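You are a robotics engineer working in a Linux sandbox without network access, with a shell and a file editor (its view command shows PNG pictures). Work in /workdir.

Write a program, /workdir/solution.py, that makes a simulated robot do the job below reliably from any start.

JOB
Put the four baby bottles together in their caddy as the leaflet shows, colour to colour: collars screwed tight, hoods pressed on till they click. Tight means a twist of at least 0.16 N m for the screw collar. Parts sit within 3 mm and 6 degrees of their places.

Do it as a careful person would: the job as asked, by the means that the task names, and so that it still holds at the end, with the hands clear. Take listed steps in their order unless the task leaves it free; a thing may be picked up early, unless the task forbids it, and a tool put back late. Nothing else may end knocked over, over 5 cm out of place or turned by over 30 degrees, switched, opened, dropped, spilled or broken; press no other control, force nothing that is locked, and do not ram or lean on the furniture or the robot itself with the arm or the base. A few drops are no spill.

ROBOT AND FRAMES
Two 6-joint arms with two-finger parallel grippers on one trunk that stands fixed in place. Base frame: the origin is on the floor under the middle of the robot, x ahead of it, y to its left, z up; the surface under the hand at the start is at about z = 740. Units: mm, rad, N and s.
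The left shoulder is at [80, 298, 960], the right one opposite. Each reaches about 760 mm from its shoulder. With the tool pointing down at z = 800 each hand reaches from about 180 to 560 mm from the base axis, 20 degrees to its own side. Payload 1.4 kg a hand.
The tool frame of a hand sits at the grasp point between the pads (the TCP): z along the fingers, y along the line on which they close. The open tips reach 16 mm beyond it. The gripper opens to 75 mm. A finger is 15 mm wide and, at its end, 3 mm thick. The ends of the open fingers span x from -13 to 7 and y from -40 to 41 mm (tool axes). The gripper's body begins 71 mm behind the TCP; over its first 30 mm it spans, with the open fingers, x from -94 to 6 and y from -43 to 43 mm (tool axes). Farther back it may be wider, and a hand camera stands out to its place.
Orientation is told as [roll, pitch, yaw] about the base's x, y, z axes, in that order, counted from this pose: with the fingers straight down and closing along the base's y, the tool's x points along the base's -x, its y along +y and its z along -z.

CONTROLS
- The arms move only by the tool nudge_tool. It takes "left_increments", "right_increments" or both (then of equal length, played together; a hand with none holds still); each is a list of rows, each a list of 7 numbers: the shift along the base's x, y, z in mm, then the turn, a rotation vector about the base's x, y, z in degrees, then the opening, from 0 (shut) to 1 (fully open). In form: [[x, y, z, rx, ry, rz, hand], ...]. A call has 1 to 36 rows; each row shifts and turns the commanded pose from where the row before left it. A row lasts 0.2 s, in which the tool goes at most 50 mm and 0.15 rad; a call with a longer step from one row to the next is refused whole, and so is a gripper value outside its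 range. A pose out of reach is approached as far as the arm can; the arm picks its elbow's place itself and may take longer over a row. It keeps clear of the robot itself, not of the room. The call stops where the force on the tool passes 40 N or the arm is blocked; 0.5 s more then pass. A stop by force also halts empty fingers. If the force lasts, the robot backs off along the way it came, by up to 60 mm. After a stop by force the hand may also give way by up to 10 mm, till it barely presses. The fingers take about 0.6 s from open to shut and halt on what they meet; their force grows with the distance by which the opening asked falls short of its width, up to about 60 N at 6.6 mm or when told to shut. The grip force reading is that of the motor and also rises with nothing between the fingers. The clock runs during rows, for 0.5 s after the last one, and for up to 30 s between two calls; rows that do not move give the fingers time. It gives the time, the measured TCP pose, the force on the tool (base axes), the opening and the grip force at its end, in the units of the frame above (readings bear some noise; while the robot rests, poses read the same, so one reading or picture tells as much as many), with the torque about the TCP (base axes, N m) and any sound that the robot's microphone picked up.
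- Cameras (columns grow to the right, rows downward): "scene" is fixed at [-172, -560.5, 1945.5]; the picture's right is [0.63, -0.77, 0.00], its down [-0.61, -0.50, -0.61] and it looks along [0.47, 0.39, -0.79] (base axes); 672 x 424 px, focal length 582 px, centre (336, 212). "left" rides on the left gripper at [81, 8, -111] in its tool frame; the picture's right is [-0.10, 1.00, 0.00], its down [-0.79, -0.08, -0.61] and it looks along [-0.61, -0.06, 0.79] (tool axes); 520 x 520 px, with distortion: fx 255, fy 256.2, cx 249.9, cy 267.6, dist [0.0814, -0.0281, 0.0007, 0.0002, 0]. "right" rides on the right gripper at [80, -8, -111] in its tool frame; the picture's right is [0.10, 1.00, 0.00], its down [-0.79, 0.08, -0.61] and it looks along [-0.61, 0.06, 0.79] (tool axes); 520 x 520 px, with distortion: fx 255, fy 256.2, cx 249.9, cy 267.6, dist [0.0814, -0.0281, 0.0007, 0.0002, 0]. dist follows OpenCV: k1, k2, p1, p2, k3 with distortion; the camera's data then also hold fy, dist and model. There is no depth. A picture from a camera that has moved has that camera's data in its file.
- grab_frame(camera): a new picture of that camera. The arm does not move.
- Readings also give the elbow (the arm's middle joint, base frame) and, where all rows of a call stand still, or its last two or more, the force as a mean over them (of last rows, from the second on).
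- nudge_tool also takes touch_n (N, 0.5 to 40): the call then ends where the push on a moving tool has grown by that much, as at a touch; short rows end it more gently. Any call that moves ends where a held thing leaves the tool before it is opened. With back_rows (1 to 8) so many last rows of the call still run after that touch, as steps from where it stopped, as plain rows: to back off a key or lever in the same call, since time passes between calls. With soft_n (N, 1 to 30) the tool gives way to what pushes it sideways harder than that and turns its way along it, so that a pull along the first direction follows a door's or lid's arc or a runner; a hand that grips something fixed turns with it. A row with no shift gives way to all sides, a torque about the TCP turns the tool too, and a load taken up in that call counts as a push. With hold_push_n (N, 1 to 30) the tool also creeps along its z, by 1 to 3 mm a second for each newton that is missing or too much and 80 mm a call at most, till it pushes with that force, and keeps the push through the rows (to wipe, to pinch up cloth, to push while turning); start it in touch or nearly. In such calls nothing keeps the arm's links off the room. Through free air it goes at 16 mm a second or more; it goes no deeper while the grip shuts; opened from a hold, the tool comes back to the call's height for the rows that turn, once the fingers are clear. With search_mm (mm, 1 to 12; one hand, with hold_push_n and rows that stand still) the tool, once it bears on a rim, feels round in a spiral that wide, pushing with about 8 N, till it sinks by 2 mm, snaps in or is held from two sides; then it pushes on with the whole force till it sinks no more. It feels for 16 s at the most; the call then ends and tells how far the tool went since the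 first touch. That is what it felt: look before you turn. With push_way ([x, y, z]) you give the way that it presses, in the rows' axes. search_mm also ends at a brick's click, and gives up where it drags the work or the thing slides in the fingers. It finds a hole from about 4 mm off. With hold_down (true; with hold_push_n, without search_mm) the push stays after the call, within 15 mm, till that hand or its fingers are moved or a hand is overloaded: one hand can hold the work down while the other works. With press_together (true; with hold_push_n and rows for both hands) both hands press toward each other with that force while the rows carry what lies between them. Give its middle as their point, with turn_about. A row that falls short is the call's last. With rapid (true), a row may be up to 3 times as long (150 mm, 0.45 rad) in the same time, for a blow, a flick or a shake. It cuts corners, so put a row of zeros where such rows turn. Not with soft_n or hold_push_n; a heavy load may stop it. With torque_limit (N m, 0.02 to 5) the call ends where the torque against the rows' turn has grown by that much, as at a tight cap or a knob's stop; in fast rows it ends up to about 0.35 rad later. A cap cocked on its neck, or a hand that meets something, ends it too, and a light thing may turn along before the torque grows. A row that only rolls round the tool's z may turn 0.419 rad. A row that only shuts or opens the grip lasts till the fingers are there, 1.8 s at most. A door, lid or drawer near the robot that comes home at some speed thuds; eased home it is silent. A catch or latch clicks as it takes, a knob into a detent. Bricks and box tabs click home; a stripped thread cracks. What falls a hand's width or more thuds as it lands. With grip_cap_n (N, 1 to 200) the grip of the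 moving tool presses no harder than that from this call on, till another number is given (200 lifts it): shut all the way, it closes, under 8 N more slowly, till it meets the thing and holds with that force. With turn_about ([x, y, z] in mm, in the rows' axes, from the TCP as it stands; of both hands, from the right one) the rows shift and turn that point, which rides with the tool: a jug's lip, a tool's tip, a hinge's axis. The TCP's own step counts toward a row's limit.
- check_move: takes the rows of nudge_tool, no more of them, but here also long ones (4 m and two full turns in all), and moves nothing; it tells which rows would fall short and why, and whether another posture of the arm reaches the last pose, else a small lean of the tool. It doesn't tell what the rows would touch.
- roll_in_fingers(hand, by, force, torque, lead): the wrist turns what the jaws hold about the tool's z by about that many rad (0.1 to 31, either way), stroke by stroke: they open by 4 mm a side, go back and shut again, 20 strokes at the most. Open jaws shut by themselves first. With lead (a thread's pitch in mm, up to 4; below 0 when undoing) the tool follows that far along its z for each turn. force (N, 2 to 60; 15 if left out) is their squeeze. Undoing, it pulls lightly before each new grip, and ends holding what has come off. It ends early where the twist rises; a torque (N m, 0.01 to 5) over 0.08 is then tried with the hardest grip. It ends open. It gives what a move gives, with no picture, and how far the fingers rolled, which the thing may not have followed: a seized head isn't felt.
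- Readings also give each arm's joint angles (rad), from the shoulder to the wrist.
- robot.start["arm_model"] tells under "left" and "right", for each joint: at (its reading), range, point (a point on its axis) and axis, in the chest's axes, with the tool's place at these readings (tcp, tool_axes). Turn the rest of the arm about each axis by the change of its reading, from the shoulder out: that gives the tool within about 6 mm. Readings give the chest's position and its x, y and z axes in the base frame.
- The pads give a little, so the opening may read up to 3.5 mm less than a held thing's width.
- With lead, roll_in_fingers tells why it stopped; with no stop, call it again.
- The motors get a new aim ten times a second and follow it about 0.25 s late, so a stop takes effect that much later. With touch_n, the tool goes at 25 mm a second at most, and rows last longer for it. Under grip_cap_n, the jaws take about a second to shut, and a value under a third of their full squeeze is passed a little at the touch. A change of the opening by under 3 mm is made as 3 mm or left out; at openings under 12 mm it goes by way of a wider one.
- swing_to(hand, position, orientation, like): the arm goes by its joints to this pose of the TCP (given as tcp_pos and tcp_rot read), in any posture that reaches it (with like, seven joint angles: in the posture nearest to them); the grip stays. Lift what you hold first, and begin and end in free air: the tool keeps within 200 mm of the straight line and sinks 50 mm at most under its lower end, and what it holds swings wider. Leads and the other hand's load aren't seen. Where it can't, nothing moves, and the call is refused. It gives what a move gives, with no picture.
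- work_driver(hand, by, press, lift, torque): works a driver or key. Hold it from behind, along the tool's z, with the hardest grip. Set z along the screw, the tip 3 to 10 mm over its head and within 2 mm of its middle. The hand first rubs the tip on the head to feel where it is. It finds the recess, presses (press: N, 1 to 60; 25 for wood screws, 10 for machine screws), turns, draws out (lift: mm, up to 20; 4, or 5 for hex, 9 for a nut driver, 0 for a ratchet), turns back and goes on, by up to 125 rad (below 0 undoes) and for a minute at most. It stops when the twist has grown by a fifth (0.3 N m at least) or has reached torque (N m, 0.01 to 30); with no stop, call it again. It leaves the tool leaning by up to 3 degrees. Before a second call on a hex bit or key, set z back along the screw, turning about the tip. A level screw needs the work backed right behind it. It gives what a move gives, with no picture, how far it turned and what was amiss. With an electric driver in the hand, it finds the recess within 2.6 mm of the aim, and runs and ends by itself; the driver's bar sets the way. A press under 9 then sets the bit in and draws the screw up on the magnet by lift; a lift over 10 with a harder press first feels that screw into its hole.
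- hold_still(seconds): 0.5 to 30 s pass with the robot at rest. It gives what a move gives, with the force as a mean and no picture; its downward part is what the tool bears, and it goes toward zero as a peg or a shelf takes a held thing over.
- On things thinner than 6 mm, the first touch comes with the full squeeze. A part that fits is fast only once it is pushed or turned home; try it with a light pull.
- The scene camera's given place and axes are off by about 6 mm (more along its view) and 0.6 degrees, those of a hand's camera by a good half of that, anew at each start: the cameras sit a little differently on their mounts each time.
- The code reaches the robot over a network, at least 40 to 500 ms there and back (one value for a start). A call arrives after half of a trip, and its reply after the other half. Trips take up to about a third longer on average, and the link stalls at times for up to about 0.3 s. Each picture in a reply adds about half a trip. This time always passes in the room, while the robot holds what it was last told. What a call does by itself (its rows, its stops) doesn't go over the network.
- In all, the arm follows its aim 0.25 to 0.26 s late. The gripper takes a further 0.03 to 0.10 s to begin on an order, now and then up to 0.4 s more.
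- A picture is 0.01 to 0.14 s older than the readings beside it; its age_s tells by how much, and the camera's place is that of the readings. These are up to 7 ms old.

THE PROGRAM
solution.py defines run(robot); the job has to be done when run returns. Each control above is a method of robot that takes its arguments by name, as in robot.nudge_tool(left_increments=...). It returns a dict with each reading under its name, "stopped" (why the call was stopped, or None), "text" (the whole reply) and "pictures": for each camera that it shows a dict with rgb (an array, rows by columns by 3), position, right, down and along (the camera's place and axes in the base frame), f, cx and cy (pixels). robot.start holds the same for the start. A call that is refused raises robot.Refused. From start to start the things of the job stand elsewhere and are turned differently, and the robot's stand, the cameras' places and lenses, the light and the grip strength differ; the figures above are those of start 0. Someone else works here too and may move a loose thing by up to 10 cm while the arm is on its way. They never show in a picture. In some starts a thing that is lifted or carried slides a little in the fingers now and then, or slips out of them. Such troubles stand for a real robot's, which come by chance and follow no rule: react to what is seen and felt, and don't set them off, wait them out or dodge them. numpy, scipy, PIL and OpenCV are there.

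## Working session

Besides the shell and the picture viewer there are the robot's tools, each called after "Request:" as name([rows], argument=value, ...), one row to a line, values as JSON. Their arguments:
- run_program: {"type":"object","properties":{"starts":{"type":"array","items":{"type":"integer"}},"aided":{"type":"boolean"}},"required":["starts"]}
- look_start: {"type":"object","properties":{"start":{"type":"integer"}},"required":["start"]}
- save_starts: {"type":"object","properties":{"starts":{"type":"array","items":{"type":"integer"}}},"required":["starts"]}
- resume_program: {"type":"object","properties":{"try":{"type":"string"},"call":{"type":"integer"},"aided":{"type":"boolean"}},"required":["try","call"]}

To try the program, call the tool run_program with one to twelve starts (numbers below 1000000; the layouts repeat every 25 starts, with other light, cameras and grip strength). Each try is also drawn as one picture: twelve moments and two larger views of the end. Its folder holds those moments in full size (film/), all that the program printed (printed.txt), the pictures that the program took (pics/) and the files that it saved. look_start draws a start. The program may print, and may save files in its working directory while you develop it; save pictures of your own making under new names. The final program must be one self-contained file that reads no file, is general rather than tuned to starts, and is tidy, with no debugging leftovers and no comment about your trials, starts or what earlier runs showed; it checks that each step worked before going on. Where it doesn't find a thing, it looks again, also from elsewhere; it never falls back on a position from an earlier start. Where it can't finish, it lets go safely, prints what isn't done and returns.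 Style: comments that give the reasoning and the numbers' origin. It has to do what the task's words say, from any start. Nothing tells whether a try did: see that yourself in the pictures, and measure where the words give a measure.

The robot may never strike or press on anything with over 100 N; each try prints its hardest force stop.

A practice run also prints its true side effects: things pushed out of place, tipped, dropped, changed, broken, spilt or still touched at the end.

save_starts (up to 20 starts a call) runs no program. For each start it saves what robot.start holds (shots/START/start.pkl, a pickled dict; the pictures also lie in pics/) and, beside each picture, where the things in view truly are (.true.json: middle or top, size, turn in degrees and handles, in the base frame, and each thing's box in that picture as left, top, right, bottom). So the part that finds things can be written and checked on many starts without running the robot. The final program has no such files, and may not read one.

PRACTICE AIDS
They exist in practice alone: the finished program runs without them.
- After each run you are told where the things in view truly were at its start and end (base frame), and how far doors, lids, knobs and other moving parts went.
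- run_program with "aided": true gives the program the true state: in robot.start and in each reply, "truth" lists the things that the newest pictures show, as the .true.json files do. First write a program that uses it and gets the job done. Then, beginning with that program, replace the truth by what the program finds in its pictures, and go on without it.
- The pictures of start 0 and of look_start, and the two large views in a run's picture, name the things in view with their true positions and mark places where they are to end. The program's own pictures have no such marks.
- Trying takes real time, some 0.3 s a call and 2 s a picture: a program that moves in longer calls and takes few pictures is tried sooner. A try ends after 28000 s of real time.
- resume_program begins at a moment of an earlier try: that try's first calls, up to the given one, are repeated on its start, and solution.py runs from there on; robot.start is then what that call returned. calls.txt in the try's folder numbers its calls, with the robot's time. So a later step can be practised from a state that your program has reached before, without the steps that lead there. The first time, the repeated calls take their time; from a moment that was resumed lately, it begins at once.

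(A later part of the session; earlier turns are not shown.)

```bash
cd /workdir && cat src/1_*.py src/2_*.py
```

```text
"""Put four baby bottles together in their caddy, in the leaflet's order.

The leaflet's steps are: bottles into the cups of their colour, then vents, teats,
collars (screwed tight) and hoods (pressed till they click).

The arms' readings are off by millimetres and degrees, so everything is found with the
hand cameras.  Every part is a solid of revolution whose outline is fitted in each
picture, and one Kalman filter learns from these fits both where the parts are and how
the readings err.  A planner picks the arm and the grip for each part and sets a part
down on the way where no single grip serves both ends.

Units: mm, rad, N, N m.  A pose is a 4 x 4 matrix.
"""
import copy
from collections import namedtuple

import cv2
import numpy as np
from scipy import ndimage
from scipy.optimize import least_squares, linear_sum_assignment
from scipy.spatial.transform import Rotation

# --------------------------------------------------------------------------- the things

TABLE = 740.0
UP = np.array([0.0, 0.0, 1.0])
COLOURS = ("teal", "pink", "yellow", "purple")      # in the order of the caddy's cups

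# Hue (degrees) from, to; saturation from, to; least value.  The bands hold after a white
# balance on the grey gripper.  The wooden top lies at hue 20 to 31, just under the teats.
BANDS = {"teal": (160, 194, .35, 1, .10), "pink": (325, 357, .22, .7, .2),
         "yellow": (41, 60, .56, 1, .15), "purple": (250, 295, .25, 1, .12),
         "blue": (200, 226, .33, 1, .15), "tan": (32.5, 42, .33, .62, .3)}

# Outlines as (radius, height over the face that the part sits on), measured in calibrated pictures.
# "bottle" is the coloured sleeve and "clear" the see-through rest, which only hides things.
PROFILES = {kind: np.array([(0, points[0][1]), *points, (0, points[-1][1])], float) for kind, points in {
    "cup": [(32, 6.8), (32.1, 31.7)],
    "bottle": [(24.4, 0), (27.1, 2.8), (27.3, 54)],
    "clear": [(26.3, 54), (26.3, 77), (21.5, 85), (21.5, 100)],
    "vent": [(2.5, -76.1), (4.6, -72.5), (4.8, -7.6), (15, -5.8), (17.6, -.1), (20.3, 0), (20.5, 2.2),
             (12.8, 2.2), (11.2, 11.4)],
    "teat": [(20.1, .5), (20.6, 1.5), (16, 3), (16.9, 10.1), (14.8, 17.2), (10.6, 21.6), (6.6, 26),
             (5.9, 30.1), (6.4, 34.5), (4.7, 38.3), (1.9, 39.5)],
    "collar": [(27.4, 0), (27.3, 9.5), (24.6, 12), (24, 17.3)],
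    "hood": [(27.4, 0), (27.5, 10.2), (26.2, 22), (24, 35.7), (18.8, 47.4)]}.items()}
# Circles inside an outline where the colour ends: the two rims of a hole, the sleeve's top.
RIMS = {"cup": [(29.3, 29.9), (28.8, 6.9)], "collar": [(17.2, 17.8), (17.2, 16.5)], "bottle": [(26.3, 53.8)]}
RADIUS = {kind: profile[:, 0].max() for kind, profile in PROFILES.items()}
HEIGHT = {kind: profile[-1, 1] for kind, profile in PROFILES.items()}
HEIGHT["bottle"] = HEIGHT["clear"]

# How a part can lie about: its axis' angle from the vertical (degrees), and the height of
# that face's middle over the table.  A vent lies on its flange and tip, or hangs in the rack.
RESTS = {"cup": [(0, 0)], "bottle": [(0, 0)], "vent": [(78, 20), (0, 85.5)], "teat": [(0, 0)],
         "collar": [(0, 0)], "hood": [(0, 0)]}
# For each kind: the height of its seat over the cup's foot (a bottle) or the bottle's (the rest);
# the rise from which it goes straight down; the rise just short of the first touch; and the rise
# at which it is let go.  A squeezed teat is too narrow for the vent's knob, and slides home once free.
Seat = namedtuple("Seat", "height rise near release")
SEATS = {"bottle": Seat(8.0, 37, 29, -.5), "vent": Seat(100.0, 91, 11, -.5), "teat": Seat(101.5, 24, 11.5, 11.5),
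         "collar": Seat(95.0, 57, 12, -.5), "hood": Seat(102.0, 50, 9, -.5)}
KINDS = {"blue": ("vent",), "tan": ("teat",), **{c: ("cup", "bottle", "collar", "hood") for c in COLOURS}}
# Half length, half width and height, measured in pictures: the caddy's base, the rack's frame and its foot.
PLATE, RACK, RACK_FOOT = np.array([(168, 40, 8), (116, 23, 80), (116, 33, 5)])
WORK_AREA = np.array([(190.0, -680.0), (900.0, 680.0)])     # as far as any hand can get


# --------------------------------------------------------------------------- geometry

def unit(v):
    return v / np.maximum(np.linalg.norm(v, axis=-1, keepdims=True), 1e-12)


def norm(v):
    return np.linalg.norm(v, axis=-1)


def cross(a, b):
    """np.cross without its overhead, which would rule the time of the outline fits."""
    return a[..., [1, 2, 0]] * b[..., [2, 0, 1]] - a[..., [2, 0, 1]] * b[..., [1, 2, 0]]


def turn(vector):
    return Rotation.from_rotvec(vector).as_matrix()


def turn_of(matrix):
    return Rotation.from_matrix(matrix).as_rotvec()


def about(axis, angle):
    """Rotation matrices about x, y or z (axis 0, 1, 2) for one angle or an array of them."""
    i, j = (axis + 1) % 3, (axis + 2) % 3
    matrix = np.zeros(np.shape(angle) + (3, 3))
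    matrix[..., axis, axis] = 1
    matrix[..., i, i] = matrix[..., j, j] = np.cos(angle)
    matrix[..., j, i] = np.sin(angle)
    matrix[..., i, j] = -np.sin(angle)
    return matrix


def swing(a, b):
    """The least rotation vector that takes direction a to direction b."""
    normal = cross(a, b)
    return unit(normal) * np.arctan2(norm(normal), a @ b)


def pose(rotation, position):
    result = np.zeros(np.broadcast_shapes(np.shape(rotation)[:-2], np.shape(position)[:-1]) + (4, 4))
    result[..., :3, :3], result[..., :3, 3], result[..., 3, 3] = rotation, position, 1
    return result


def shifted(poses, shift):
    return pose(poses[..., :3, :3], poses[..., :3, 3] + shift)


def along(position, axis):
    """A pose at this position whose z is the axis."""
    x = unit(cross(np.array([0.0, 1, 0] if abs(axis[1]) < .9 else [1.0, 0, 0]), axis))
    return pose(np.c_[x, cross(axis, x), axis], position)


def apply(poses, points):
    return points @ np.swapaxes(poses[..., :3, :3], -1, -2) + poses[..., None, :3, 3]


inverse = np.linalg.inv

# --------------------------------------------------------------------------- kinematics

# Lengths and ranges are those of robot.start["arm_model"]; its third joint is fixed.
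SIDE = {"left": 1, "right": -1}
SHOULDER = {side: np.array([60.0, 300.0 * sign, 960.0]) for side, sign in SIDE.items()}
UPPER_ARM, FOREARM, STRAIGHT = 264.0, np.hypot(245, 60), np.arctan2(60, 245)
WRIST = np.array([44.0, 0.0, 166.3])                # from the wrist's centre to the TCP, tool axes
LOW = np.array([-2.583, -1.536, STRAIGHT, -1.536, .035, -2.059])
HIGH = np.array([3.019, 2.059, 3.054, 1.536, 3.107, 2.059])
DOWN = np.diag([-1.0, 1.0, -1.0])                   # the tool with its fingers straight down


def chain(side, q):
    """The tool's pose for joint angles q (one set or many), with each joint's axis and a point on it."""
    sign, q = SIDE[side], np.moveaxis(q, -1, 0)
    rotation = about(2, -sign * q[0])
    place = SHOULDER[side] + 0 * rotation[..., 2]
    axes, points = [-sign * rotation[..., 2]], [place]
    for link, angle in (((20, 0, 0), q[1]), ((0, 0, 264), q[2] - np.pi / 2), ((245, 0, 60), q[3] - np.pi / 2)):
        place = place + rotation @ link
        axes.append(rotation[..., 1])
        points.append(place)
        rotation = rotation @ about(1, angle)
    place = place + rotation @ (0, 0, -74)
    rotation = rotation @ about(0, sign * (q[4] - np.pi / 2))
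    axes += [sign * rotation[..., 0], sign * rotation[..., 2]]
    rotation = rotation @ about(2, sign * q[5]) @ DOWN
    return pose(rotation, place + rotation @ WRIST), np.stack(axes, -2), np.stack(points + [place, place], -2)


def fold(out, up):
    """Shoulder and elbow angles that put the forearm's end so far out and up; nan where too far."""
    span = np.hypot(out, up)
    with np.errstate(invalid="ignore"):
        return (np.arctan2(out, up) - np.arccos((UPPER_ARM ** 2 + span ** 2 - FOREARM ** 2) / (2 * UPPER_ARM * span)),
                np.pi + STRAIGHT - np.arccos((UPPER_ARM ** 2 + FOREARM ** 2 - span ** 2) / (2 * UPPER_ARM * FOREARM)))


def solve_chain(side, poses):
    """Joint angles for one tool pose or many (elbow up); nan where the arm is too short."""
    sign = SIDE[side]
    wrist = poses[..., :3, 3] - poses[..., :3, :3] @ WRIST - SHOULDER[side]
    heading = np.arctan2(wrist[..., 1], wrist[..., 0])
    m = about(2, -heading) @ poses[..., :3, :3] @ DOWN
    pitch = np.arctan2(m[..., 0, 2], m[..., 2, 2])
    q1, q2 = fold(norm(wrist[..., :2]) - 20 + 74 * np.sin(pitch), wrist[..., 2] + 74 * np.cos(pitch))
    return np.stack([-sign * heading, q1, q2, pitch - q1 - q2 + np.pi,
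                     np.pi / 2 - sign * np.arcsin(np.clip(m[..., 1, 2], -1, 1)),
                     sign * np.arctan2(m[..., 1, 0], m[..., 1, 1])], -1)


def levers(side, q, point=None):
    """The Jacobian: how a point riding on the tool (mm) and the tool (rad) move with each joint."""
    tool, axes, points = chain(side, q)
    point = tool[..., None, :3, 3] if point is None else point
    return np.swapaxes(np.concatenate([cross(axes, point - points), axes], -1), -1, -2)


def raised(q, height):
    """The posture with the hand so much higher, drawn in or leant out where the arm has to."""
    fore = q[1] + q[2] - STRAIGHT
    out = UPPER_ARM * np.sin(q[1]) + FOREARM * np.sin(fore)
    up = UPPER_ARM * np.cos(q[1]) + FOREARM * np.cos(fore)
    longest = max(np.hypot(out, up), UPPER_ARM + FOREARM - 12)
    q1, q2 = fold(min(out, np.sqrt(longest ** 2 - (up + height) ** 2)), up + height)
    return np.array([q[0], q1, q2, min(q[1] + q[2] + q[3] - q1 - q2, max(q[3], HIGH[3] - .05)), q[4], q[5]])


# --------------------------------------------------------------------------- pictures

# The hand cameras as the task gives them: place, and the picture's right and viewing way.
MOUNT = {side: pose(np.c_[right, cross(way, right), way], (80.5, 7.7 * sign, -110.5))
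         for side, sign in SIDE.items()
         for right, way in [(unit(np.array([-.098 * sign, .9952, 0])), unit(np.array([-.609, -.06 * sign, .791])))]}
ROWS = 348                                          # under this row the gripper fills the picture
# A finger's outline as its camera sees it: x, depth behind the gripping face, z (tool axes).
FINGER = np.array([(-41, 0, -36.2), (-7.1, 0, 14.8), (6.5, 0, 14.8), (6.5, 2.7, 14.8), (9.4, 5.8, -15.7),
                   (9.4, 21.2, -52.5), (9.4, 23, -67)])


def finger_outline(sign, width):
    return FINGER * (1, sign, 1) + (0, sign * width / 2, 0)


def sample(image, pixels):
    pixels = pixels.astype(np.float32)
    return cv2.remap(image, pixels[..., 0], pixels[..., 1], cv2.INTER_LINEAR, borderMode=cv2.BORDER_REPLICATE)


def grow(mask, pixels):
    return cv2.dilate(mask, cv2.getStructuringElement(cv2.MORPH_ELLIPSE, (2 * pixels + 1,) * 2))


def fill(canvas, pixels, value=1):
    """Paint the convex hull of these picture points, to a sixteenth of a pixel."""
    hull = cv2.convexHull(np.rint(np.clip(pixels, -2000, 2000) * 16).astype(np.int32))
    cv2.fillConvexPoly(canvas, hull, value, shift=4)


class View:
    """A hand camera's picture with its lens and colour masks.  Points are in the camera's axes."""

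    def __init__(self, picture):
        image = picture["rgb"].astype(np.float32)
        grey = image[425:515, 170:340].reshape(-1, 3).mean(0)       # the gripper's housing
        self.image = np.ascontiguousarray(image[:ROWS] * (grey.mean() / grey), np.float32)
        hsv = cv2.cvtColor(cv2.GaussianBlur(self.image, (0, 0), .7) / 255, cv2.COLOR_RGB2HSV)
        hue, saturation, value = cv2.split(hsv)
        self.masks, self.soft = {}, {}
        for colour, (h0, h1, s0, s1, v0) in BANDS.items():
            mask = (hue > h0) & (hue < h1) & (saturation > s0) & (saturation <= s1) & (value > v0)
            self.masks[colour] = cv2.morphologyEx(mask.astype(np.uint8), cv2.MORPH_OPEN, np.ones((3, 3), np.uint8))
            self.soft[colour] = cv2.GaussianBlur(self.masks[colour].astype(np.float32), (0, 0), .8)
        self.pale = ((saturation < .22) & (value > .2)).astype(np.uint8)
        self.wood = ((hue > 12) & (hue < 34) & (saturation > .25) & (value > .1)).astype(np.uint8)
        self.focal = np.array([picture["f"], picture["fy"]], float)
        self.centre = np.array([picture["cx"], picture["cy"]], float)
        self.dist = np.array(picture["dist"], float)
        self.hidden = self.blank()
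        self.squeeze = np.zeros(3)                  # the line along which a soft part is squeezed
        self.in_rack = None                         # the camera's pose in the drying rack's axes, if that is known

    def blank(self):
        return np.zeros(self.image.shape[:2], np.uint8)

    def project(self, points):
        flat = points[..., :2] / np.maximum(points[..., 2:], 1.0)
        x, y = flat[..., 0], flat[..., 1]
        r2 = np.minimum(x * x + y * y, 2.6)         # the lens formula folds back beyond the corners
        k1, k2, p1, p2 = self.dist[:4]
        gain = 1 + k1 * r2 + k2 * r2 * r2
        return np.stack([x * gain + 2 * p1 * x * y + p2 * (r2 + 2 * x * x),
                         y * gain + 2 * p2 * x * y + p1 * (r2 + 2 * y * y)], -1) * self.focal + self.centre

    def squeezed(self, mount, share):
        """This view for a soft part that the fingers have squeezed to a share of its width."""
        view, warp = copy.copy(self), inverse(mount) @ np.diag([1, share, 1, 1]) @ mount
        view.project, view.squeeze = lambda points: self.project(apply(warp, points)), mount[1, :3]
        return view

    def rays(self, pixels):
        pixels = np.asarray(pixels, float)
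        rays = np.concatenate([(pixels - self.centre) / self.focal, np.ones(pixels.shape[:-1] + (1,))], -1)
        for _ in range(4):
            rays[..., :2] += (pixels - self.project(rays)) / self.focal
        return rays

    def hide_fingers(self, mount, width):
        self.hidden = self.blank()
        for sign in (-1, 1):
            corners = finger_outline(sign, width)
            pixels = self.project(apply(inverse(mount), np.vstack([corners, corners[0] + (0, 0, -40)])))
            fill(self.hidden, pixels[[0, 1, 2, 3, 4]])
            fill(self.hidden, pixels[[0, 4, 5, 6, 7]])
        self.hidden = grow(self.hidden, 3)

    def shows(self, pixels):
        """Which picture points lie inside the picture and beside the fingers."""
        x, y = pixels[..., 0], pixels[..., 1]
        rows, columns = self.hidden.shape
        inside = (x > 3) & (y > 3) & (x < columns - 4) & (y < rows - 4)
        return inside & (self.hidden[(y * inside + .5).astype(int), (x * inside + .5).astype(int)] == 0)

    def behind_rack(self, points):
        """Which points are hidden by the rack's top plate or by one of its two end walls."""
        hidden = np.zeros(len(points), bool)
        if self.in_rack is not None:
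            eye, rays = self.in_rack[:3, 3], points @ self.in_rack[:3, :3].T
            for axis, level in (2, RACK[2] - 2), (0, RACK[0] - 2), (0, 2 - RACK[0]):
                share = (level - eye[axis]) / (rays[:, axis] + 1e-9)
                hidden |= (share > 0) & (share < 1) & (abs(eye + share[:, None] * rays) < RACK + 2).all(1)
        return hidden


def find_mount(side, views, width):
    """Where the camera truly sits on its hand, from the fingers' edges.

    The fingers stand still in the pictures while the room moves, so the mean picture shows
    them sharp and dark against an even ground.
    """
    view = views[0]
    red = cv2.GaussianBlur(np.mean([v.image[..., 0] for v in views], 0), (0, 0), .8)
    points, ways, signs = [], [], []
    for sign in (-1, 1):
        corners = finger_outline(sign, width)
        for a, b, count in zip(corners, corners[1:], (14, 5, 3, 8, 10)):
            points.append(a + np.linspace(.15, .85, count)[:, None] * (b - a))
            ways.append(np.tile(unit(b - a), (count, 1)))
            signs += [sign] * count
    points, ways, signs = np.vstack(points), np.vstack(ways), np.array(signs)[:, None]

    def mount(x):
        return pose(turn(x[3:]) @ MOUNT[side][:3, :3], MOUNT[side][:3, 3] + x[:3])

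    def seen(x, points=points):
        return view.project(apply(inverse(mount(x)), points))

    spread = np.array([3, 3, 3, .006, .006, .006])   # the task's figures for a hand camera
    x = np.zeros(6)
    for reach in (16, 10, 5, 3, 2):
        pixels = seen(x)
        outward = unit(seen(x, points + ways) - pixels)[:, ::-1] * (1, -1) * signs
        steps = np.arange(-reach, reach + .1, .25)
        rise = np.maximum(np.diff(sample(red, pixels[:, None] + steps[:, None] * outward[:, None]), axis=1), 0) ** 4
        middles = steps[:-1] + .125
        rise *= abs(middles - middles[rise.argmax(1), None]) < 1.6
        edge = pixels + outward * (rise @ middles / (rise.sum(1) + 1e-9))[:, None]
        x = least_squares(lambda x: np.r_[((seen(x) - edge) * outward).sum(1) / (.12 * reach + .2), x / spread],
                          x, loss="soft_l1", x_scale=spread).x
    return mount(x)


# --------------------------------------------------------------------------- outlines

WHOLE = (-np.inf, np.inf)


class Solid:
    """One part at a pose in the camera's axes."""

    def __init__(self, kind, colour, position, axis, span=WHOLE):
        self.kind, self.colour, self.profile = kind, colour, PROFILES[kind]
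        self.span = span                            # the heights between which the part is plain to see
        self.pose = along(position, axis)
        self.eye = -position @ self.pose[:3, :3]    # the camera in the part's own axes
        bottom, top = self.profile[[0, -1], 1]
        self.middle = position + axis * (bottom + top) / 2
        self.size = np.hypot(RADIUS[kind], (top - bottom) / 2)

    def meets(self, rays, until=np.inf):
        """Which rays from the camera enter the solid before `until` times their length."""
        return self.meets_own(rays @ self.pose[:3, :3], until)

    def meets_own(self, rays, until=np.inf):
        # Along a ray, (distance from the axis)^2 - (a cone's radius)^2 is a parabola in t.
        lower, upper = self.profile[:-1], self.profile[1:]
        rising = upper[:, 1] - lower[:, 1] > 1e-6
        (r0, z0), (r1, z1), eye = lower[rising].T, upper[rising].T, self.eye
        vz = np.where(abs(rays[:, 2:]) < 1e-6, 1e-6, rays[:, 2:])
        t0, t1 = (z0 - eye[2]) / vz, (z1 - eye[2]) / vz
        first, last = np.maximum(np.minimum(t0, t1), 0), np.minimum(np.maximum(t0, t1), until)
        slope = (r1 - r0) / (z1 - z0)
        radius, growth = r0 + slope * (eye[2] - z0), slope * vz
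        a = (rays[:, :2] ** 2).sum(1)[:, None] - growth ** 2
        b = (rays[:, :2] @ eye[:2])[:, None] - radius * growth
        c = eye[:2] @ eye[:2] - radius ** 2
        vertex = np.clip(-b / np.where(abs(a) < 1e-9, 1e-9, a), first, last)
        least = np.minimum.reduce([(a * t + 2 * b) * t + c for t in (first, last, vertex)])
        return ((least < 0) & (first <= last)).any(1)

    def outline(self, step):
        """Points, about `step` apart, where the part's colour ends, and the outward normals there."""
        eye, profile = self.eye, self.profile
        off_axis, towards = np.hypot(eye[0], eye[1]), np.arctan2(eye[1], eye[0])

        def ring(radius, height, angles, tangent=None):
            c, s = np.cos(angles), np.sin(angles)
            points = np.stack([radius * c, radius * s, height + 0 * c], 1)
            way = np.stack([-s, c, 0 * c] if tangent is None else [tangent[0] * c, tangent[0] * s, tangent[1] + 0 * c], 1)
            normals = unit(cross(way, points - eye))
            return points, normals * np.sign(normals[:, 0] * c + normals[:, 1] * s)[:, None]

        def circle(radius, height):
            count = max(8, int(2 * np.pi * radius / step))
            return ring(radius, height, towards + (np.arange(count) + .5) * 2 * np.pi / count)

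        pieces = [circle(*corner) for corner in profile[1:-2 if self.kind == "bottle" else -1]]
        for (radius, height), (dr, dz) in zip(profile[1:-2], np.diff(profile[1:-1], axis=0)):
            grazing = (radius * dz + (eye[2] - height) * dr) / (off_axis * dz + 1e-9)
            if abs(grazing) < 1:                    # the two lines along which the view grazes a cone
                count = max(1, int(np.hypot(dr, dz) / step))
                share = np.tile((np.arange(count) + .5) / count, 2)
                angles = towards + np.repeat([-1, 1], count) * np.arccos(grazing)
                pieces.append(ring(radius + share * dr, height + share * dz, angles, (dr, dz)))
        points, normals = (np.vstack(piece) for piece in zip(*pieces))
        keep = ~self.meets_own(points + .12 * normals - eye)
        pieces = [(points[keep], normals[keep])]
        rims = RIMS.get(self.kind, [])
        for radius, height in rims:
            points, normals = circle(radius, height)
            keep = np.full(len(points), eye[2] > height + 10)
            if len(rims) == 1:                      # the far half of the sleeve's top is behind the clear part
                keep = points[:, :2] @ eye[:2] > 1.15 * radius ** 2
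                normals = -normals * np.sign(normals[:, 2:])
            for other_radius, other_height in rims:
                if other_height != height:          # of a hole, only what is seen through both rims
                    through = eye + (points - eye) * (other_height - eye[2]) / (height - eye[2])
                    keep &= norm(through[:, :2]) < other_radius
            pieces.append((points[keep], -normals[keep]))
        points, normals = (np.vstack(piece) for piece in zip(*pieces))
        keep = (points[:, 2] > self.span[0]) & (points[:, 2] < self.span[1])
        return apply(self.pose, points[keep]), normals[keep] @ self.pose[:3, :3].T

    def circles(self, view, circles):
        radius, height = np.array(circles).T[..., None]
        angles = np.linspace(0, 2 * np.pi, 28, endpoint=False)
        points = np.stack([radius * np.cos(angles), radius * np.sin(angles), height + 0 * angles], -1)
        return view.project(apply(self.pose, points))

    def paint(self, view, canvas, value=1):
        rings = self.circles(view, self.profile[1:-1])
        for a, b, (_, top) in zip(rings, rings[1:], self.profile[2:]):
            if top > self.span[0]:
                fill(canvas, np.vstack([a, b]), value)

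    def template(self, view):
        """The pixels that show the part's colour when nothing else is in the way."""
        canvas = view.blank()
        self.paint(view, canvas)
        if self.kind == "bottle" and self.eye[2] > 0:
            Solid("clear", None, self.pose[:3, 3], self.pose[:3, 2]).paint(view, canvas, 0)
        elif self.kind in RIMS and self.eye[2] > HEIGHT[self.kind]:
            upper, lower = view.blank(), view.blank()
            for hole, ring in zip((upper, lower), self.circles(view, RIMS[self.kind])):
                fill(hole, ring)
            canvas &= 1 - (upper & lower)
        return canvas & (1 - view.hidden)


def solids_of(layers, position, axis, span=WHOLE):
    """The solids of a part or a stack, given as layers of (kind, colour, height)."""
    layers = layers + [("clear", None, height) for kind, _, height in layers if kind == "bottle"]
    return [Solid(kind, colour, position + height * axis, axis, span) for kind, colour, height in layers]


def open_outline(view, solid, others):
    """The outline of a solid without what is hidden or stands before its own colour."""
    distance = norm(solid.middle)
    points, normals = solid.outline(max(1.5, 2.5 * distance / view.focal[0]))
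    keep = view.shows(view.project(points)) & (points[:, 2] > 20) & ~view.behind_rack(points)
    points, normals = points[keep], normals[keep]
    inner, outer = (points + sign * 1.5 * distance / view.focal[0] * normals for sign in (-1, 1))
    hidden, alike, veiled = np.zeros((3, len(points)), bool)
    for other in others:
        apart = norm(unit(other.middle) - unit(solid.middle))
        if other is solid or not len(points) or apart > solid.size / distance + other.size / norm(other.middle):
            continue
        if other.kind == "clear" and solid.kind == "bottle" and norm(other.pose[:3, 3] - solid.pose[:3, 3]) < 1:
            veiled = other.meets(outer)             # the milky wall pales what lies behind the sleeve's top
            hidden |= other.meets(inner, 1 - 12 / distance)
            continue
        # 3 mm short of the point, so that a part does not hide what it touches.
        hidden |= other.meets(inner, 1 - 3 / distance) | other.meets(outer, 1 - 3 / distance)
        if other.colour == solid.colour:
            alike |= other.meets(outer)
    keep = ~hidden & (veiled | ~alike)
    return points[keep], normals[keep]


def find_edges(view, colour, points, normals, reach):
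    """How far (pixels) outside each outline point the colour ends; nan where it does not."""
    pixels = view.project(points)
    ways = view.project(points + .2 * normals) - pixels
    scale, ways = norm(ways) / .2, unit(ways)
    steps = np.arange(-reach, reach + .1, .5)
    inside = sample(view.soft[colour], pixels[:, None] + steps[:, None] * ways[:, None]) >= .5
    leaves = inside[:, :-1] & ~inside[:, 1:]
    offset = steps[np.where(leaves, abs(steps[:-1] + .25), np.inf).argmin(1)] + .25
    # The mask's border depends on the band; the steepest change of colour does not.
    near = np.arange(-2.5, 2.6, .5)
    for _ in range(2):
        line = sample(view.image, pixels[:, None] + (offset[:, None] + near)[..., None] * ways[:, None])
        contrast = line[:, -1] - line[:, 0]
        slope = np.maximum((np.diff(line, axis=1) * contrast[:, None]).sum(2), 0) ** 2
        offset = offset + np.clip(slope @ (near[:-1] + .25) / (slope.sum(1) + 1e-9), -1.5, 1.5)
    found = leaves.any(1) & (norm(contrast) > 14) & view.shows(pixels + offset[:, None] * ways)
    return np.where(found, offset, np.nan), scale


class Sighting:
    """A fitted outline: the pose in the camera's axes and what it tells, as rows @ change = values.

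    The change is a shift and a turn of the part; rows and values have unit noise.
    """

    def __init__(self, position, axis, rows, values, support, count):
        self.position, self.axis, self.rows, self.values = position, axis, rows, values
        self.support, self.count = support, count

    def blur(self, shift, tilt):
        """Allow for a shape that is known only to so many mm and rad."""
        own = np.linalg.cholesky(np.eye(5) + self.rows * np.repeat([shift, tilt], 3) ** 2 @ self.rows.T)
        self.rows, self.values = np.linalg.solve(own, self.rows), np.linalg.solve(own, self.values)

    def misfit(self, position, axis):
        return self.values - self.rows @ np.r_[position - self.position, swing(self.axis, axis)]


def sight(view, layers, position, axis, others, covariance, reach, span=WHOLE):
    """Fit a part's outline to the picture from a guess with this covariance; None if it is not there."""
    start, stiffness = (position, axis), inverse(covariance)
    reaches = [r for r in (12, 9, 6, 4, 3) if r <= reach] + [2.5, 2]
    for step, reach in enumerate(reaches):
        if step % 2 == 0:                           # between these steps the points ride with the part
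            solids = solids_of(layers, position, axis, span)
            # A cup's wall mirrors the white base, so it is used only while there is nothing better.
            outlines = [(s.colour, *open_outline(view, s, others + solids)) for s in solids
                        if s.colour and (s.kind != "cup" or len(layers) == 1)]
            outlines = [outline for outline in outlines if len(outline[1])]
            if sum(len(points) for _, points, _ in outlines) < 14:
                return None
        offsets, scale = np.hstack([find_edges(view, *outline, reach) for outline in outlines])
        found = np.isfinite(offsets)
        if found.sum() < 12:
            return None
        points, normals = (np.vstack(column)[found] for column in list(zip(*outlines))[1:])
        offsets, scale = offsets[found], scale[found]
        # Two more unknowns would else pass for nearness: blur widens the whole outline, and how far
        # a soft part is squeezed is known only to 3 per cent.
        squeeze = (normals @ view.squeeze) * ((points - position) @ view.squeeze)
        rows = np.c_[np.c_[normals, cross(points - position, normals), squeeze] * scale[:, None], np.ones(len(scale))]
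        prior = np.diag(np.r_[np.zeros(6), 1 / .03, 1 / np.hypot(.2, .1 * np.median(scale))] ** 2)
        prior[:6, :6] = stiffness
        drift = np.r_[position - start[0], swing(start[1], axis), 0, 0]
        change = np.zeros(8)
        for _ in range(3):
            # Neighbouring points err alike: an outline counts as 30 points of 0.4 px at the most.
            weights = min(1, 30 / len(rows)) / .4 ** 2 / (1 + ((offsets - rows @ change) / (reach / 3.5)) ** 2)
            information, pull = rows.T @ (rows * weights[:, None]), rows.T @ (weights * offsets)
            change = np.linalg.solve(information + prior, pull - prior @ drift)
        fitted, rotation = (position, axis), turn(change[3:6])
        outlines = [(c, (p - position) @ rotation.T + position + change[:3], n @ rotation.T) for c, p, n in outlines]
        position, axis = position + change[:3], rotation @ axis
    good = abs(offsets - rows @ change) < 1.1
    ways = normals[good]
    if good.sum() < max(12, .5 * len(found)) or np.linalg.eigvalsh(ways.T @ ways)[1] < 1.5:
        return None
    share = information[:6, 6:] @ inverse((information + prior)[6:, 6:])
    strengths, directions = np.linalg.eigh(information[:6, :6] - share @ information[6:, :6])
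    strengths, directions = np.sqrt(np.maximum(strengths[1:], 1e-9)), directions[:, 1:].T  # the spin is not seen
    return Sighting(*fitted, directions * strengths[:, None], directions @ (pull[:6] - share @ pull[6:]) / strengths,
                    good.sum() / len(found), good.sum())
```

```bash
cd /workdir && cat src/3_*.py
```

```text
# --------------------------------------------------------------------------- the map

def skew(v):
    return np.array([[0, -v[2], v[1]], [v[2], 0, -v[0]], [-v[1], v[0], 0]])


def carried(arm):
    """How a point at this arm from a body's origin moves when the body shifts and turns."""
    return np.block([[np.eye(3), -skew(arm)], [np.zeros((3, 3)), np.eye(3)]])


def both(rotation):
    return np.kron(np.eye(2), rotation)


def spread(sideways, height, tilt, yaw=None):
    return np.diag(np.square([sideways, sideways, height, tilt, tilt, tilt if yaw is None else yaw]))


class Body:
    """A loose part, a cup, or a bottle with all that has been put on it."""

    def __init__(self, kind, colour, position, axis, askew=False):
        self.kind, self.colour, self.position, self.axis = kind, colour, position, axis
        self.askew = askew                          # it lies in none of its usual ways
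        self.layers = [(kind, colour, 0.0)]
        self.placed = kind == "cup"                 # a cup, or a bottle in one
        self.slot = None                            # its rows in the filter
        self.seen = self.missed = self.last = 0
        self.turned = 0                             # degrees, of a collar on its thread

    @property
    def upright(self):
        return self.axis[2] > .9

    @property
    def span(self):
        """An upright vent's tube is inside the rack or a bottle."""
        return (-4.0, np.inf) if self.kind == "vent" and self.upright else WHOLE

    def in_view(self, camera):
        return (self.position - camera[:3, 3]) @ camera[:3, :3], self.axis @ camera[:3, :3]

    def solids(self, camera):
        return solids_of(self.layers, *self.in_view(camera), self.span)

    def points(self, place=None):
        """Points over its surface, where it is or at another position and axis."""
        return np.vstack([rings.reshape(-1, 3) for rings in rings_of(self.layers, *place or (self.position, self.axis), 12)])

    def exposed(self, view, camera):
        """The share of the part that lies in the picture, and neither behind the fingers nor behind the rack."""
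        points = self.points(self.in_view(camera))
        return np.mean(view.shows(view.project(points)) & (points[:, 2] > 20) & ~view.behind_rack(points))

    def lowest(self):
        profile = PROFILES["clear" if self.kind == "bottle" and self.axis[2] < -.1 else self.kind]
        points = self.position + profile @ np.array([unit(self.axis[2] * self.axis - UP), self.axis])
        return points[points[:, 2].argmin()]

    def rest_spread(self, sideways):
        if self.askew:
            return spread(sideways, sideways / 3, .02 + sideways / 100)
        if self.kind == "vent":                     # it may lean on something, or hang askew
            return spread(sideways, 2, .04) if self.upright else spread(sideways, 2, .06, sideways / 40)
        return spread(sideways, .4, .004) if self.upright else spread(sideways, 1.5, .04, sideways / 40)


class Map:
    """A Kalman filter over the errors of both arms' readings and the poses of all parts."""

    # An arm's unknowns, with how large they come: joint offsets; sag of joints 2 to 5 under
    # the hand's weight; play of joints 4 to 6; scale errors; a part of each joint's error
    # that changes from posture to posture; shift and turn of the shoulder; of the tool.
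    ARM = np.array([.006, .012, .012, .04, .02, .05, .012, .012, .03, .015, .005, .005, .005] + [.008] * 6
                   + [.0015, .002, .002, .003, .003, .003] + [5, 5, 4, .012, .015, .005] + [1.5] * 3 + [.008] * 3)
    PASSING = slice(19, 25)
    ROOM = 48                                       # bodies; the job has 24
    GATE = 30.0                                     # chi-square of 5 unknowns; passed once in 60000

    def __init__(self, mounts):
        self.mounts, self.looks = mounts, 0
        self.cups = {}                              # by colour, once the caddy is found
        self.caddy_missed = 0                       # pictures in a row that should have shown a cup and did not
        size = len(self.ARM)
        self.slots = {side: slice(i * size, (i + 1) * size) for i, side in enumerate(SIDE)}
        self.errors = {side: np.zeros(size) for side in SIDE}
        self.restart()

    def restart(self):
        """Forget the parts, and keep the arms' errors as a first guess only."""
        self.bodies, self.posture = [], {}
        self.covariance = np.diag(np.r_[self.ARM, self.ARM, np.zeros(6 * self.ROOM)] ** 2)

    # ---- the arms

    @staticmethod
    def joint_terms(side, q):
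        tool, axes, points = chain(side, q)
        lever = (axes * cross(UP, apply(tool, np.array([[-44.0, 0, -110]])) - points)).sum(1)  # the hand's weight
        return np.hstack([np.eye(6), np.diag(lever / 300)[:, 1:5], np.diag(np.tanh(lever / 15))[:, 3:],
                          np.diag(q - (0, .5, 1.5, 1, 1.57, 0)), np.eye(6)])

    @staticmethod
    def ends(side, x):
        stand = turn(x[28:31])
        return pose(stand, SHOULDER[side] + x[25:28] - stand @ SHOULDER[side]), pose(turn(x[34:37]), x[31:34])

    def tool(self, side, q, x=None):
        """Where the tool truly is when the joints read q; only roughly for many postures at once."""
        x = self.errors[side] if x is None else x
        stand, tip = self.ends(side, x)
        error = self.joint_terms(side, q) @ x[:25] if q.ndim == 1 else self.rough_error(x)
        return stand @ chain(side, q + error)[0] @ tip

    @staticmethod
    def rough_error(x):
        return x[:6] + np.r_[0, x[6:8], 0, 0, 0]

    def joints(self, side, poses):
        """The readings at which the tool truly has this pose; only roughly for many poses at once."""
        x = self.errors[side]
        stand, tip = self.ends(side, x)
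        true = solve_chain(side, inverse(stand) @ poses @ inverse(tip))
        if true.ndim > 1 or np.isnan(true).any():
            return true - self.rough_error(x)
        q = true
        for _ in range(3):
            q = true - self.joint_terms(side, q) @ x[:25]
        return q

    def camera(self, side, q, x=None):
        """The camera's pose, and how it moves with the arm's unknowns."""
        tool = self.tool(side, q, x)
        camera = tool @ self.mounts[side]
        eye = camera[:3, 3]
        return camera, np.hstack([levers(side, q, eye) @ self.joint_terms(side, q), carried(eye - SHOULDER[side]),
                                  carried(eye - tool[:3, 3]) @ both(tool[:3, :3])])

    # ---- the parts

    def add(self, body, covariance):
        used = [b.slot.start for b in self.bodies]
        free = [i for i in range(2 * len(self.ARM), len(self.covariance), 6) if i not in used]
        if not free:
            self.remove(min((b for b in self.bodies if not b.placed), key=lambda b: b.seen))
            return self.add(body, covariance)
        body.slot = slice(free[0], free[0] + 6)
        self.covariance[body.slot] = self.covariance[:, body.slot] = 0
        self.covariance[body.slot, body.slot] = covariance
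        self.bodies.append(body)
        return body

    def remove(self, body):
        if body in self.bodies:
            self.bodies.remove(body)

    def loosen(self, body, covariance):
        self.covariance[body.slot, body.slot] += covariance

    def attach(self, body, base, height, covariance):
        """Put a part so high on another's axis: what is learnt of the one then tells of the other."""
        body.position, body.axis, link = base.position + height * base.axis, base.axis, carried(height * base.axis)
        self.covariance[body.slot] = link @ self.covariance[base.slot]
        self.covariance[:, body.slot] = self.covariance[:, base.slot] @ link.T
        self.loosen(body, covariance)

    def move(self, bodies, motion, covariance):
        """Move parts over the table as one, with this doubt about the move of their middle."""
        rows, middle = np.zeros((len(self.covariance), 6)), np.mean([body.position for body in bodies], 0)
        for body in bodies:
            rows[body.slot] = carried(motion[:3, :3] @ (body.position - middle))
            body.position = apply(motion, body.position[None])[0]
            self.loosen(body, spread(1.5, 0, 0))    # a bottle's play in its cup
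        self.covariance += rows @ covariance @ rows.T

    def relative(self, side, camera, motion, body, position):
        """How the body's pose in the camera's axes depends on all unknowns."""
        rows = np.zeros((6, len(self.covariance)))
        rows[:, body.slot] = np.eye(6)
        rows[:, self.slots[side]] = -carried(position - camera[:3, 3]) @ motion
        return both(camera[:3, :3].T) @ rows

    def update(self, change, learnt):
        self.covariance -= learnt
        self.covariance = (self.covariance + self.covariance.T) / 2
        for side, slot in self.slots.items():
            self.errors[side] = self.errors[side] + change[slot]
        for body in self.bodies:
            body.position, body.axis = body.position + change[body.slot][:3], turn(change[body.slot][3:]) @ body.axis

    def lay(self, body):
        """Where a lying part would reach into the table, it lies on it (to 0.5 mm)."""
        for _ in range(0 if body.upright else 2):
            point, row = body.lowest(), np.zeros(len(self.covariance))
            if point[2] < TABLE - .5:
                row[body.slot] = carried(point - body.position)[2]
                shared = self.covariance @ row
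                gain = shared / (row @ shared + .25)
                self.update(gain * (TABLE - point[2]), np.outer(gain, shared))

    def correct(self, side, q, sightings):
        """Fold in sightings (body: Sighting), and return those that disagree with the rest."""
        sightings, rejected = dict(sightings), {}
        change, rounds = np.zeros(len(self.covariance)), 0
        while sightings:
            camera, motion = self.camera(side, q, self.errors[side] + change[self.slots[side]])
            rows, values = [], []
            for body, sighting in sightings.items():
                position, axis = body.position + change[body.slot][:3], turn(change[body.slot][3:]) @ body.axis
                rows.append(sighting.rows @ self.relative(side, camera, motion, body, position))
                values.append(sighting.misfit((position - camera[:3, 3]) @ camera[:3, :3], axis @ camera[:3, :3]))
            rows = np.vstack(rows)
            shared = self.covariance @ rows.T
            weight = inverse(rows @ shared + np.eye(len(rows)))
            pull = weight @ (np.concatenate(values) + rows @ change)
            change, rounds = shared @ pull, rounds + 1
            if rounds < 2:
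                continue
            # Each sighting's chi-square against what all the others say.
            misfit = [pull[i:i + 5] @ np.linalg.solve(weight[i:i + 5, i:i + 5], pull[i:i + 5]) for i in range(0, len(rows), 5)]
            if max(misfit) < self.GATE:
                self.update(change, shared @ weight @ shared.T)
                for body in sightings:
                    body.seen, body.missed, body.last = body.seen + 1, 0, self.looks
                    self.lay(body)
                break
            worst = list(sightings)[int(np.argmax(misfit))]
            rejected[worst], rounds = sightings.pop(worst), 0
        return rejected

    def absorb(self, side, q, sightings):
        """Fold in sightings; a clear one that disagrees means that the part was moved."""
        moved = {body: s for body, s in self.correct(side, q, sightings).items() if s.support > .75 and s.count > 30}
        for body in moved:
            self.loosen(body, spread(4, 0, 0) if body.placed else body.rest_spread(25))
        self.correct(side, q, moved)

    def observe(self, side, q, view, in_hand=(), astray=None):
        """Learn from one picture.  `in_hand` are the solids in the hand; parts of the kind `astray` may lie anyhow."""
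        self.looks += 1
        # The passing part of the joints' errors is new after some 0.4 rad of travel.
        passing = np.arange(len(self.covariance))[self.slots[side]][self.PASSING]
        kept = np.exp(-norm(q - self.posture.get(side, q + 9)) / .4 - .03)
        self.covariance[passing] *= kept
        self.covariance[:, passing] *= kept
        self.covariance[passing, passing] += (1 - kept ** 2) * self.ARM[self.PASSING] ** 2
        self.errors[side][self.PASSING] *= kept
        self.posture[side] = q

        self.track(side, q, view, list(in_hand), astray)
        if self.discover(side, q, view, list(in_hand), astray) or astray:
            self.track(side, q, view, list(in_hand))
        self.forget(side, q, view, list(in_hand))

    def ahead(self, view, camera):
        """The bodies that may show in the picture, with their solids."""
        found = {}
        for body in self.bodies:
            solids = body.solids(camera)
            pixels = view.project(np.array([s.middle for s in solids]))
            if min(s.middle[2] for s in solids) > 30 and ((pixels > -50) & (pixels < (570, ROWS + 30))).all(1).any():
                found[body] = solids
        return found

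    def track(self, side, q, view, in_hand, astray=None):
        camera, motion = self.camera(side, q)
        ahead, sightings = self.ahead(view, camera), {}
        for body in ahead:
            position, axis = body.in_view(camera)
            if body.last == self.looks or norm(position) > 620:
                continue
            rows = self.relative(side, camera, motion, body, body.position)
            covariance = 4 * rows @ self.covariance @ rows.T + spread(2, 2, .02)
            reach = 3 + 1.5 * np.sqrt(covariance[0, 0] + covariance[1, 1]) * view.focal[0] / norm(position)
            others = in_hand + [s for other, solids in ahead.items() if other is not body for s in solids]
            sighting = sight(view, body.layers, position, axis, others, covariance, reach, body.span)
            if sighting and (body.placed or body.kind != astray or body.seen > 4 or sighting.support > .8):
                if len(body.layers) > 2:            # the parts of a stack have a millimetre of play
                    sighting.blur(.4, .012)
                sightings[body] = sighting
        self.absorb(side, q, sightings)

    def discover(self, side, q, view, in_hand, astray):
        """Look for parts in the colours that the known parts do not account for."""
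        camera, motion = self.camera(side, q)
        known = in_hand + [s for body, solids in self.ahead(view, camera).items()
                           if body.last == self.looks or body.placed and body.seen > 3 for s in solids]
        taken = view.blank()
        for solid in known:
            solid.paint(view, taken)
        taken = grow(taken, 2)
        own = self.slots[side]
        doubt = np.sqrt(np.diag(motion @ self.covariance[own, own] @ motion.T)[3:5].max())
        sightings = {}
        for colour in KINDS:
            count, labels, stats, _ = cv2.connectedComponentsWithStats(view.masks[colour] & (1 - (taken | view.hidden)))
            for label in np.flatnonzero(stats[1:, cv2.CC_STAT_AREA] >= 90) + 1:
                blob = Blob(view, camera, colour, (labels == label).astype(np.uint8), 1 - taken)
                body, sighting = blob.recognise(known, doubt, astray, self.expected(astray, colour))
                if not body or body.kind == "cup" and self.cups:
                    continue
                near = [b for b in self.bodies if (b.kind, b.colour) == (body.kind, colour) and b.last < self.looks
                        and b not in sightings and norm(b.position - body.position) < 30 + 800 * doubt]
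                same = [b for b in near if b is body or b.axis @ body.axis > .8 and not (b.askew or body.askew)]
                if same:
                    body = min(same, key=lambda b: norm(b.position - body.position))
                else:
                    for other in near if body.kind == astray else ():
                        if not other.placed:
                            self.remove(other)
                    self.add(body, body.rest_spread(40) + spread(0, 2, .02) * (body.lowest()[2] > TABLE + 20))
                sightings[body] = sighting
        self.absorb(side, q, sightings)
        for body in sightings:
            if not body.seen:
                self.remove(body)
        return any(body.last == self.looks for body in sightings)

    def expected(self, kind, colour):
        """Where a part of this kind is likeliest: where it was last known, or on a seat, level or cocked."""
        if kind not in KINDS[colour]:
            return []
        bases = [b for b in self.bodies if b.placed and (b.kind == "cup") == (kind == "bottle")
                 and all(layer[0] != kind for layer in b.layers)]
        return ([b for b in self.bodies if (b.kind, b.colour) == (kind, colour) and not b.placed and b.last < self.looks]
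                + [Body(kind, colour, base.position + SEATS[kind].height * UP, axis, axis is not UP)
                   for base in bases for axis in AXES[:8]])

    def forget(self, side, q, view, in_hand):
        """Drop parts whose place is in plain sight and empty, or taken by a like part."""
        camera, _ = self.camera(side, q)
        ahead, cups_missed = self.ahead(view, camera), 0
        for body, solids in ahead.items():
            if body.last == self.looks or body.turned or norm(solids[0].middle) > 520:
                continue
            if not body.placed and any(b.last == self.looks and b.colour == body.colour and not b.placed
                                       and norm(more[0].middle - solids[0].middle) < 1.5 * RADIUS[body.kind]
                                       and (body.askew or b.askew) for b, more in ahead.items()):
                self.remove(body)
                continue
            shape = solids[0].template(view)
            for other in in_hand + [s for b, more in ahead.items() if b is not body for s in more]:
                if norm(other.middle) < norm(solids[0].middle) + 15 and norm(other.middle - solids[0].middle) > 20:
                    other.paint(view, shape, 0)
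            area = int(shape.sum())
            if area < 120 or body.exposed(view, camera) < .7:
                continue
            coloured = (shape & view.masks[body.colour]).sum() / area
            if body in self.cups.values():
                cups_missed += coloured < .8
            elif coloured < .25:                    # bare wood in its place counts double
                body.missed += 1 + ((shape & view.wood & (1 - view.masks["tan"])).sum() > .6 * area)
                if body.missed > min(body.seen, 3):
                    self.remove(body)
        if any(cup.last == self.looks for cup in self.cups.values()):
            self.caddy_missed = 0
        else:
            self.caddy_missed += cups_missed > 0


# 90 directions, some 21 degrees apart, and the upright.
AXES = [UP] + [np.array([np.sqrt(1 - z * z) * np.cos(2.4 * i), np.sqrt(1 - z * z) * np.sin(2.4 * i), z])
               for i, z in enumerate(np.linspace(.975, -1, 90))]


def middle_of(mask):
    moments = cv2.moments(mask, True)
    return np.array([moments["m10"], moments["m01"]]) / max(moments["m00"], 1), moments["m00"]


class Blob:
    """A patch of colour that no known part accounts for.  `free` are the pixels that no known part covers."""

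    def __init__(self, view, camera, colour, mask, free):
        self.view, self.camera, self.colour, self.mask, self.free = view, camera, colour, mask, free
        self.eye = camera[:3, 3]
        self.centre, self.area = middle_of(mask)

    def ray(self, pixels):
        return unit(self.view.rays(pixels)) @ self.camera[:3, :3].T

    def on_level(self, pixels, height):
        rays = self.ray(pixels)
        return self.eye + rays * ((height - self.eye[2]) / np.minimum(rays[..., 2:], -.05))

    def shape(self, body):
        return body.solids(self.camera)[0].template(self.view) & self.free

    def overlap(self, shape):
        return cv2.countNonZero(shape & self.mask) / cv2.countNonZero(shape | self.mask)

    def resting(self, kind):
        """Guesses, as (overlap, body), of a part that lies on the table in one of its usual ways."""
        for tilt, height in RESTS[kind]:
            offset = (-15 if tilt else 4) if kind == "vent" else PROFILES[kind][1:-1, 1].mean()
            level = TABLE + height + offset * np.cos(np.radians(tilt))
            spot = self.on_level(self.centre, level)
            if (spot[:2] < WORK_AREA[0]).any() or (spot[:2] > WORK_AREA[1]).any() or norm(spot - self.eye) > 600:
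                continue
            axes = [UP]
            if tilt:                                # along the blob, either way round
                flat = self.on_level(np.argwhere(self.mask)[::3, ::-1], level)[:, :2]
                way = np.r_[np.linalg.eigh(np.cov(flat.T))[1][:, 1], 0]
                axes = [np.cos(np.radians(tilt)) * UP + sign * np.sin(np.radians(tilt)) * way for sign in (1, -1)]
            for axis in axes:
                body = Body(kind, self.colour, spot - offset * axis, axis)
                for _ in range(3):                  # slide it till its pixels' middle is the blob's
                    shape = self.shape(body)
                    centre, area = middle_of(shape)
                    if not .4 < area / self.area < 2.5:
                        break
                    body.position = body.position + spot - self.on_level(centre, level)
                else:
                    yield self.overlap(shape), body

    def tumbled(self, kind):
        """Guesses of a part that lies in any way, as far off as the blob's size says."""
        offset, ray = 0 if kind == "vent" else PROFILES[kind][1:-1, 1].mean(), self.ray(self.centre)
        start = 1.4 * RADIUS[kind] * self.view.focal[0] / np.sqrt(self.area)
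        if self.area < 300 or self.eye[2] + start * ray[2] < TABLE - 120:      # too small, or a drawing
            return
        for axis in AXES:
            middle, body = self.eye + start * ray, Body(kind, self.colour, None, axis, True)
            for _ in range(4):
                body.position = middle - offset * axis
                shape = self.shape(body)
                centre, area = middle_of(shape)
                if area < .1 * self.area:
                    break
                own = self.ray(centre)
                middle = self.eye + (unit(middle - self.eye) + ray - own) * norm(middle - self.eye) * np.sqrt(area / self.area)
            else:
                highest = 125 if kind == "vent" or axis[2] > .5 else 20     # the rest do not stay up there tipped over
                if -12 < body.lowest()[2] - TABLE < highest and body.position[0] > WORK_AREA[0, 0] - 40:
                    yield self.overlap(shape), body

    def recognise(self, others, doubt, astray, expected):
        """The part that best explains the blob, and its sighting.  `doubt` (rad) is that of the camera's tilt."""
        def likeliest(guesses, count):
            return [body for overlap, body in sorted(guesses, key=lambda guess: -guess[0])[:count] if overlap > .45]

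        def score(body):
            covariance = body.rest_spread(20 if body.askew else 8) + spread(0, 1.5 + 300 * doubt, .02 + doubt)
            into = both(self.camera[:3, :3].T)
            sighting = sight(self.view, body.layers, *body.in_view(self.camera), others, into @ covariance @ into.T, 6, body.span)
            if not sighting or sighting.support < .65 or sighting.count < 22:
                return 0, None, None
            shape = solids_of(body.layers, sighting.position, sighting.axis, body.span)[0].template(self.view)
            fit = sighting.support * self.overlap(shape & self.free)
            if body.askew and not body.slot:        # a free pose fits many things, so it has to fit better, and whole
                body.position, body.axis = apply(self.camera, sighting.position[None])[0], self.camera[:3, :3] @ sighting.axis
                fit = (fit - .12) * (sighting.count > 35 and not (shape[[0, -1]].any() or shape[:, [0, -1]].any()))
            return fit, body, sighting

        guesses = [guess for kind in KINDS[self.colour] for guess in self.resting(kind)]
        offers = [(.5, None, None), *map(score, likeliest(guesses, 2))]
        offers += map(score, likeliest([(self.overlap(self.shape(body)), body) for body in expected], 2))
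        if astray in KINDS[self.colour] and max(offer[0] for offer in offers) < .8:
            offers += map(score, likeliest(self.tumbled(astray), 5))
        return max(offers, key=lambda offer: offer[0])[1:]
```

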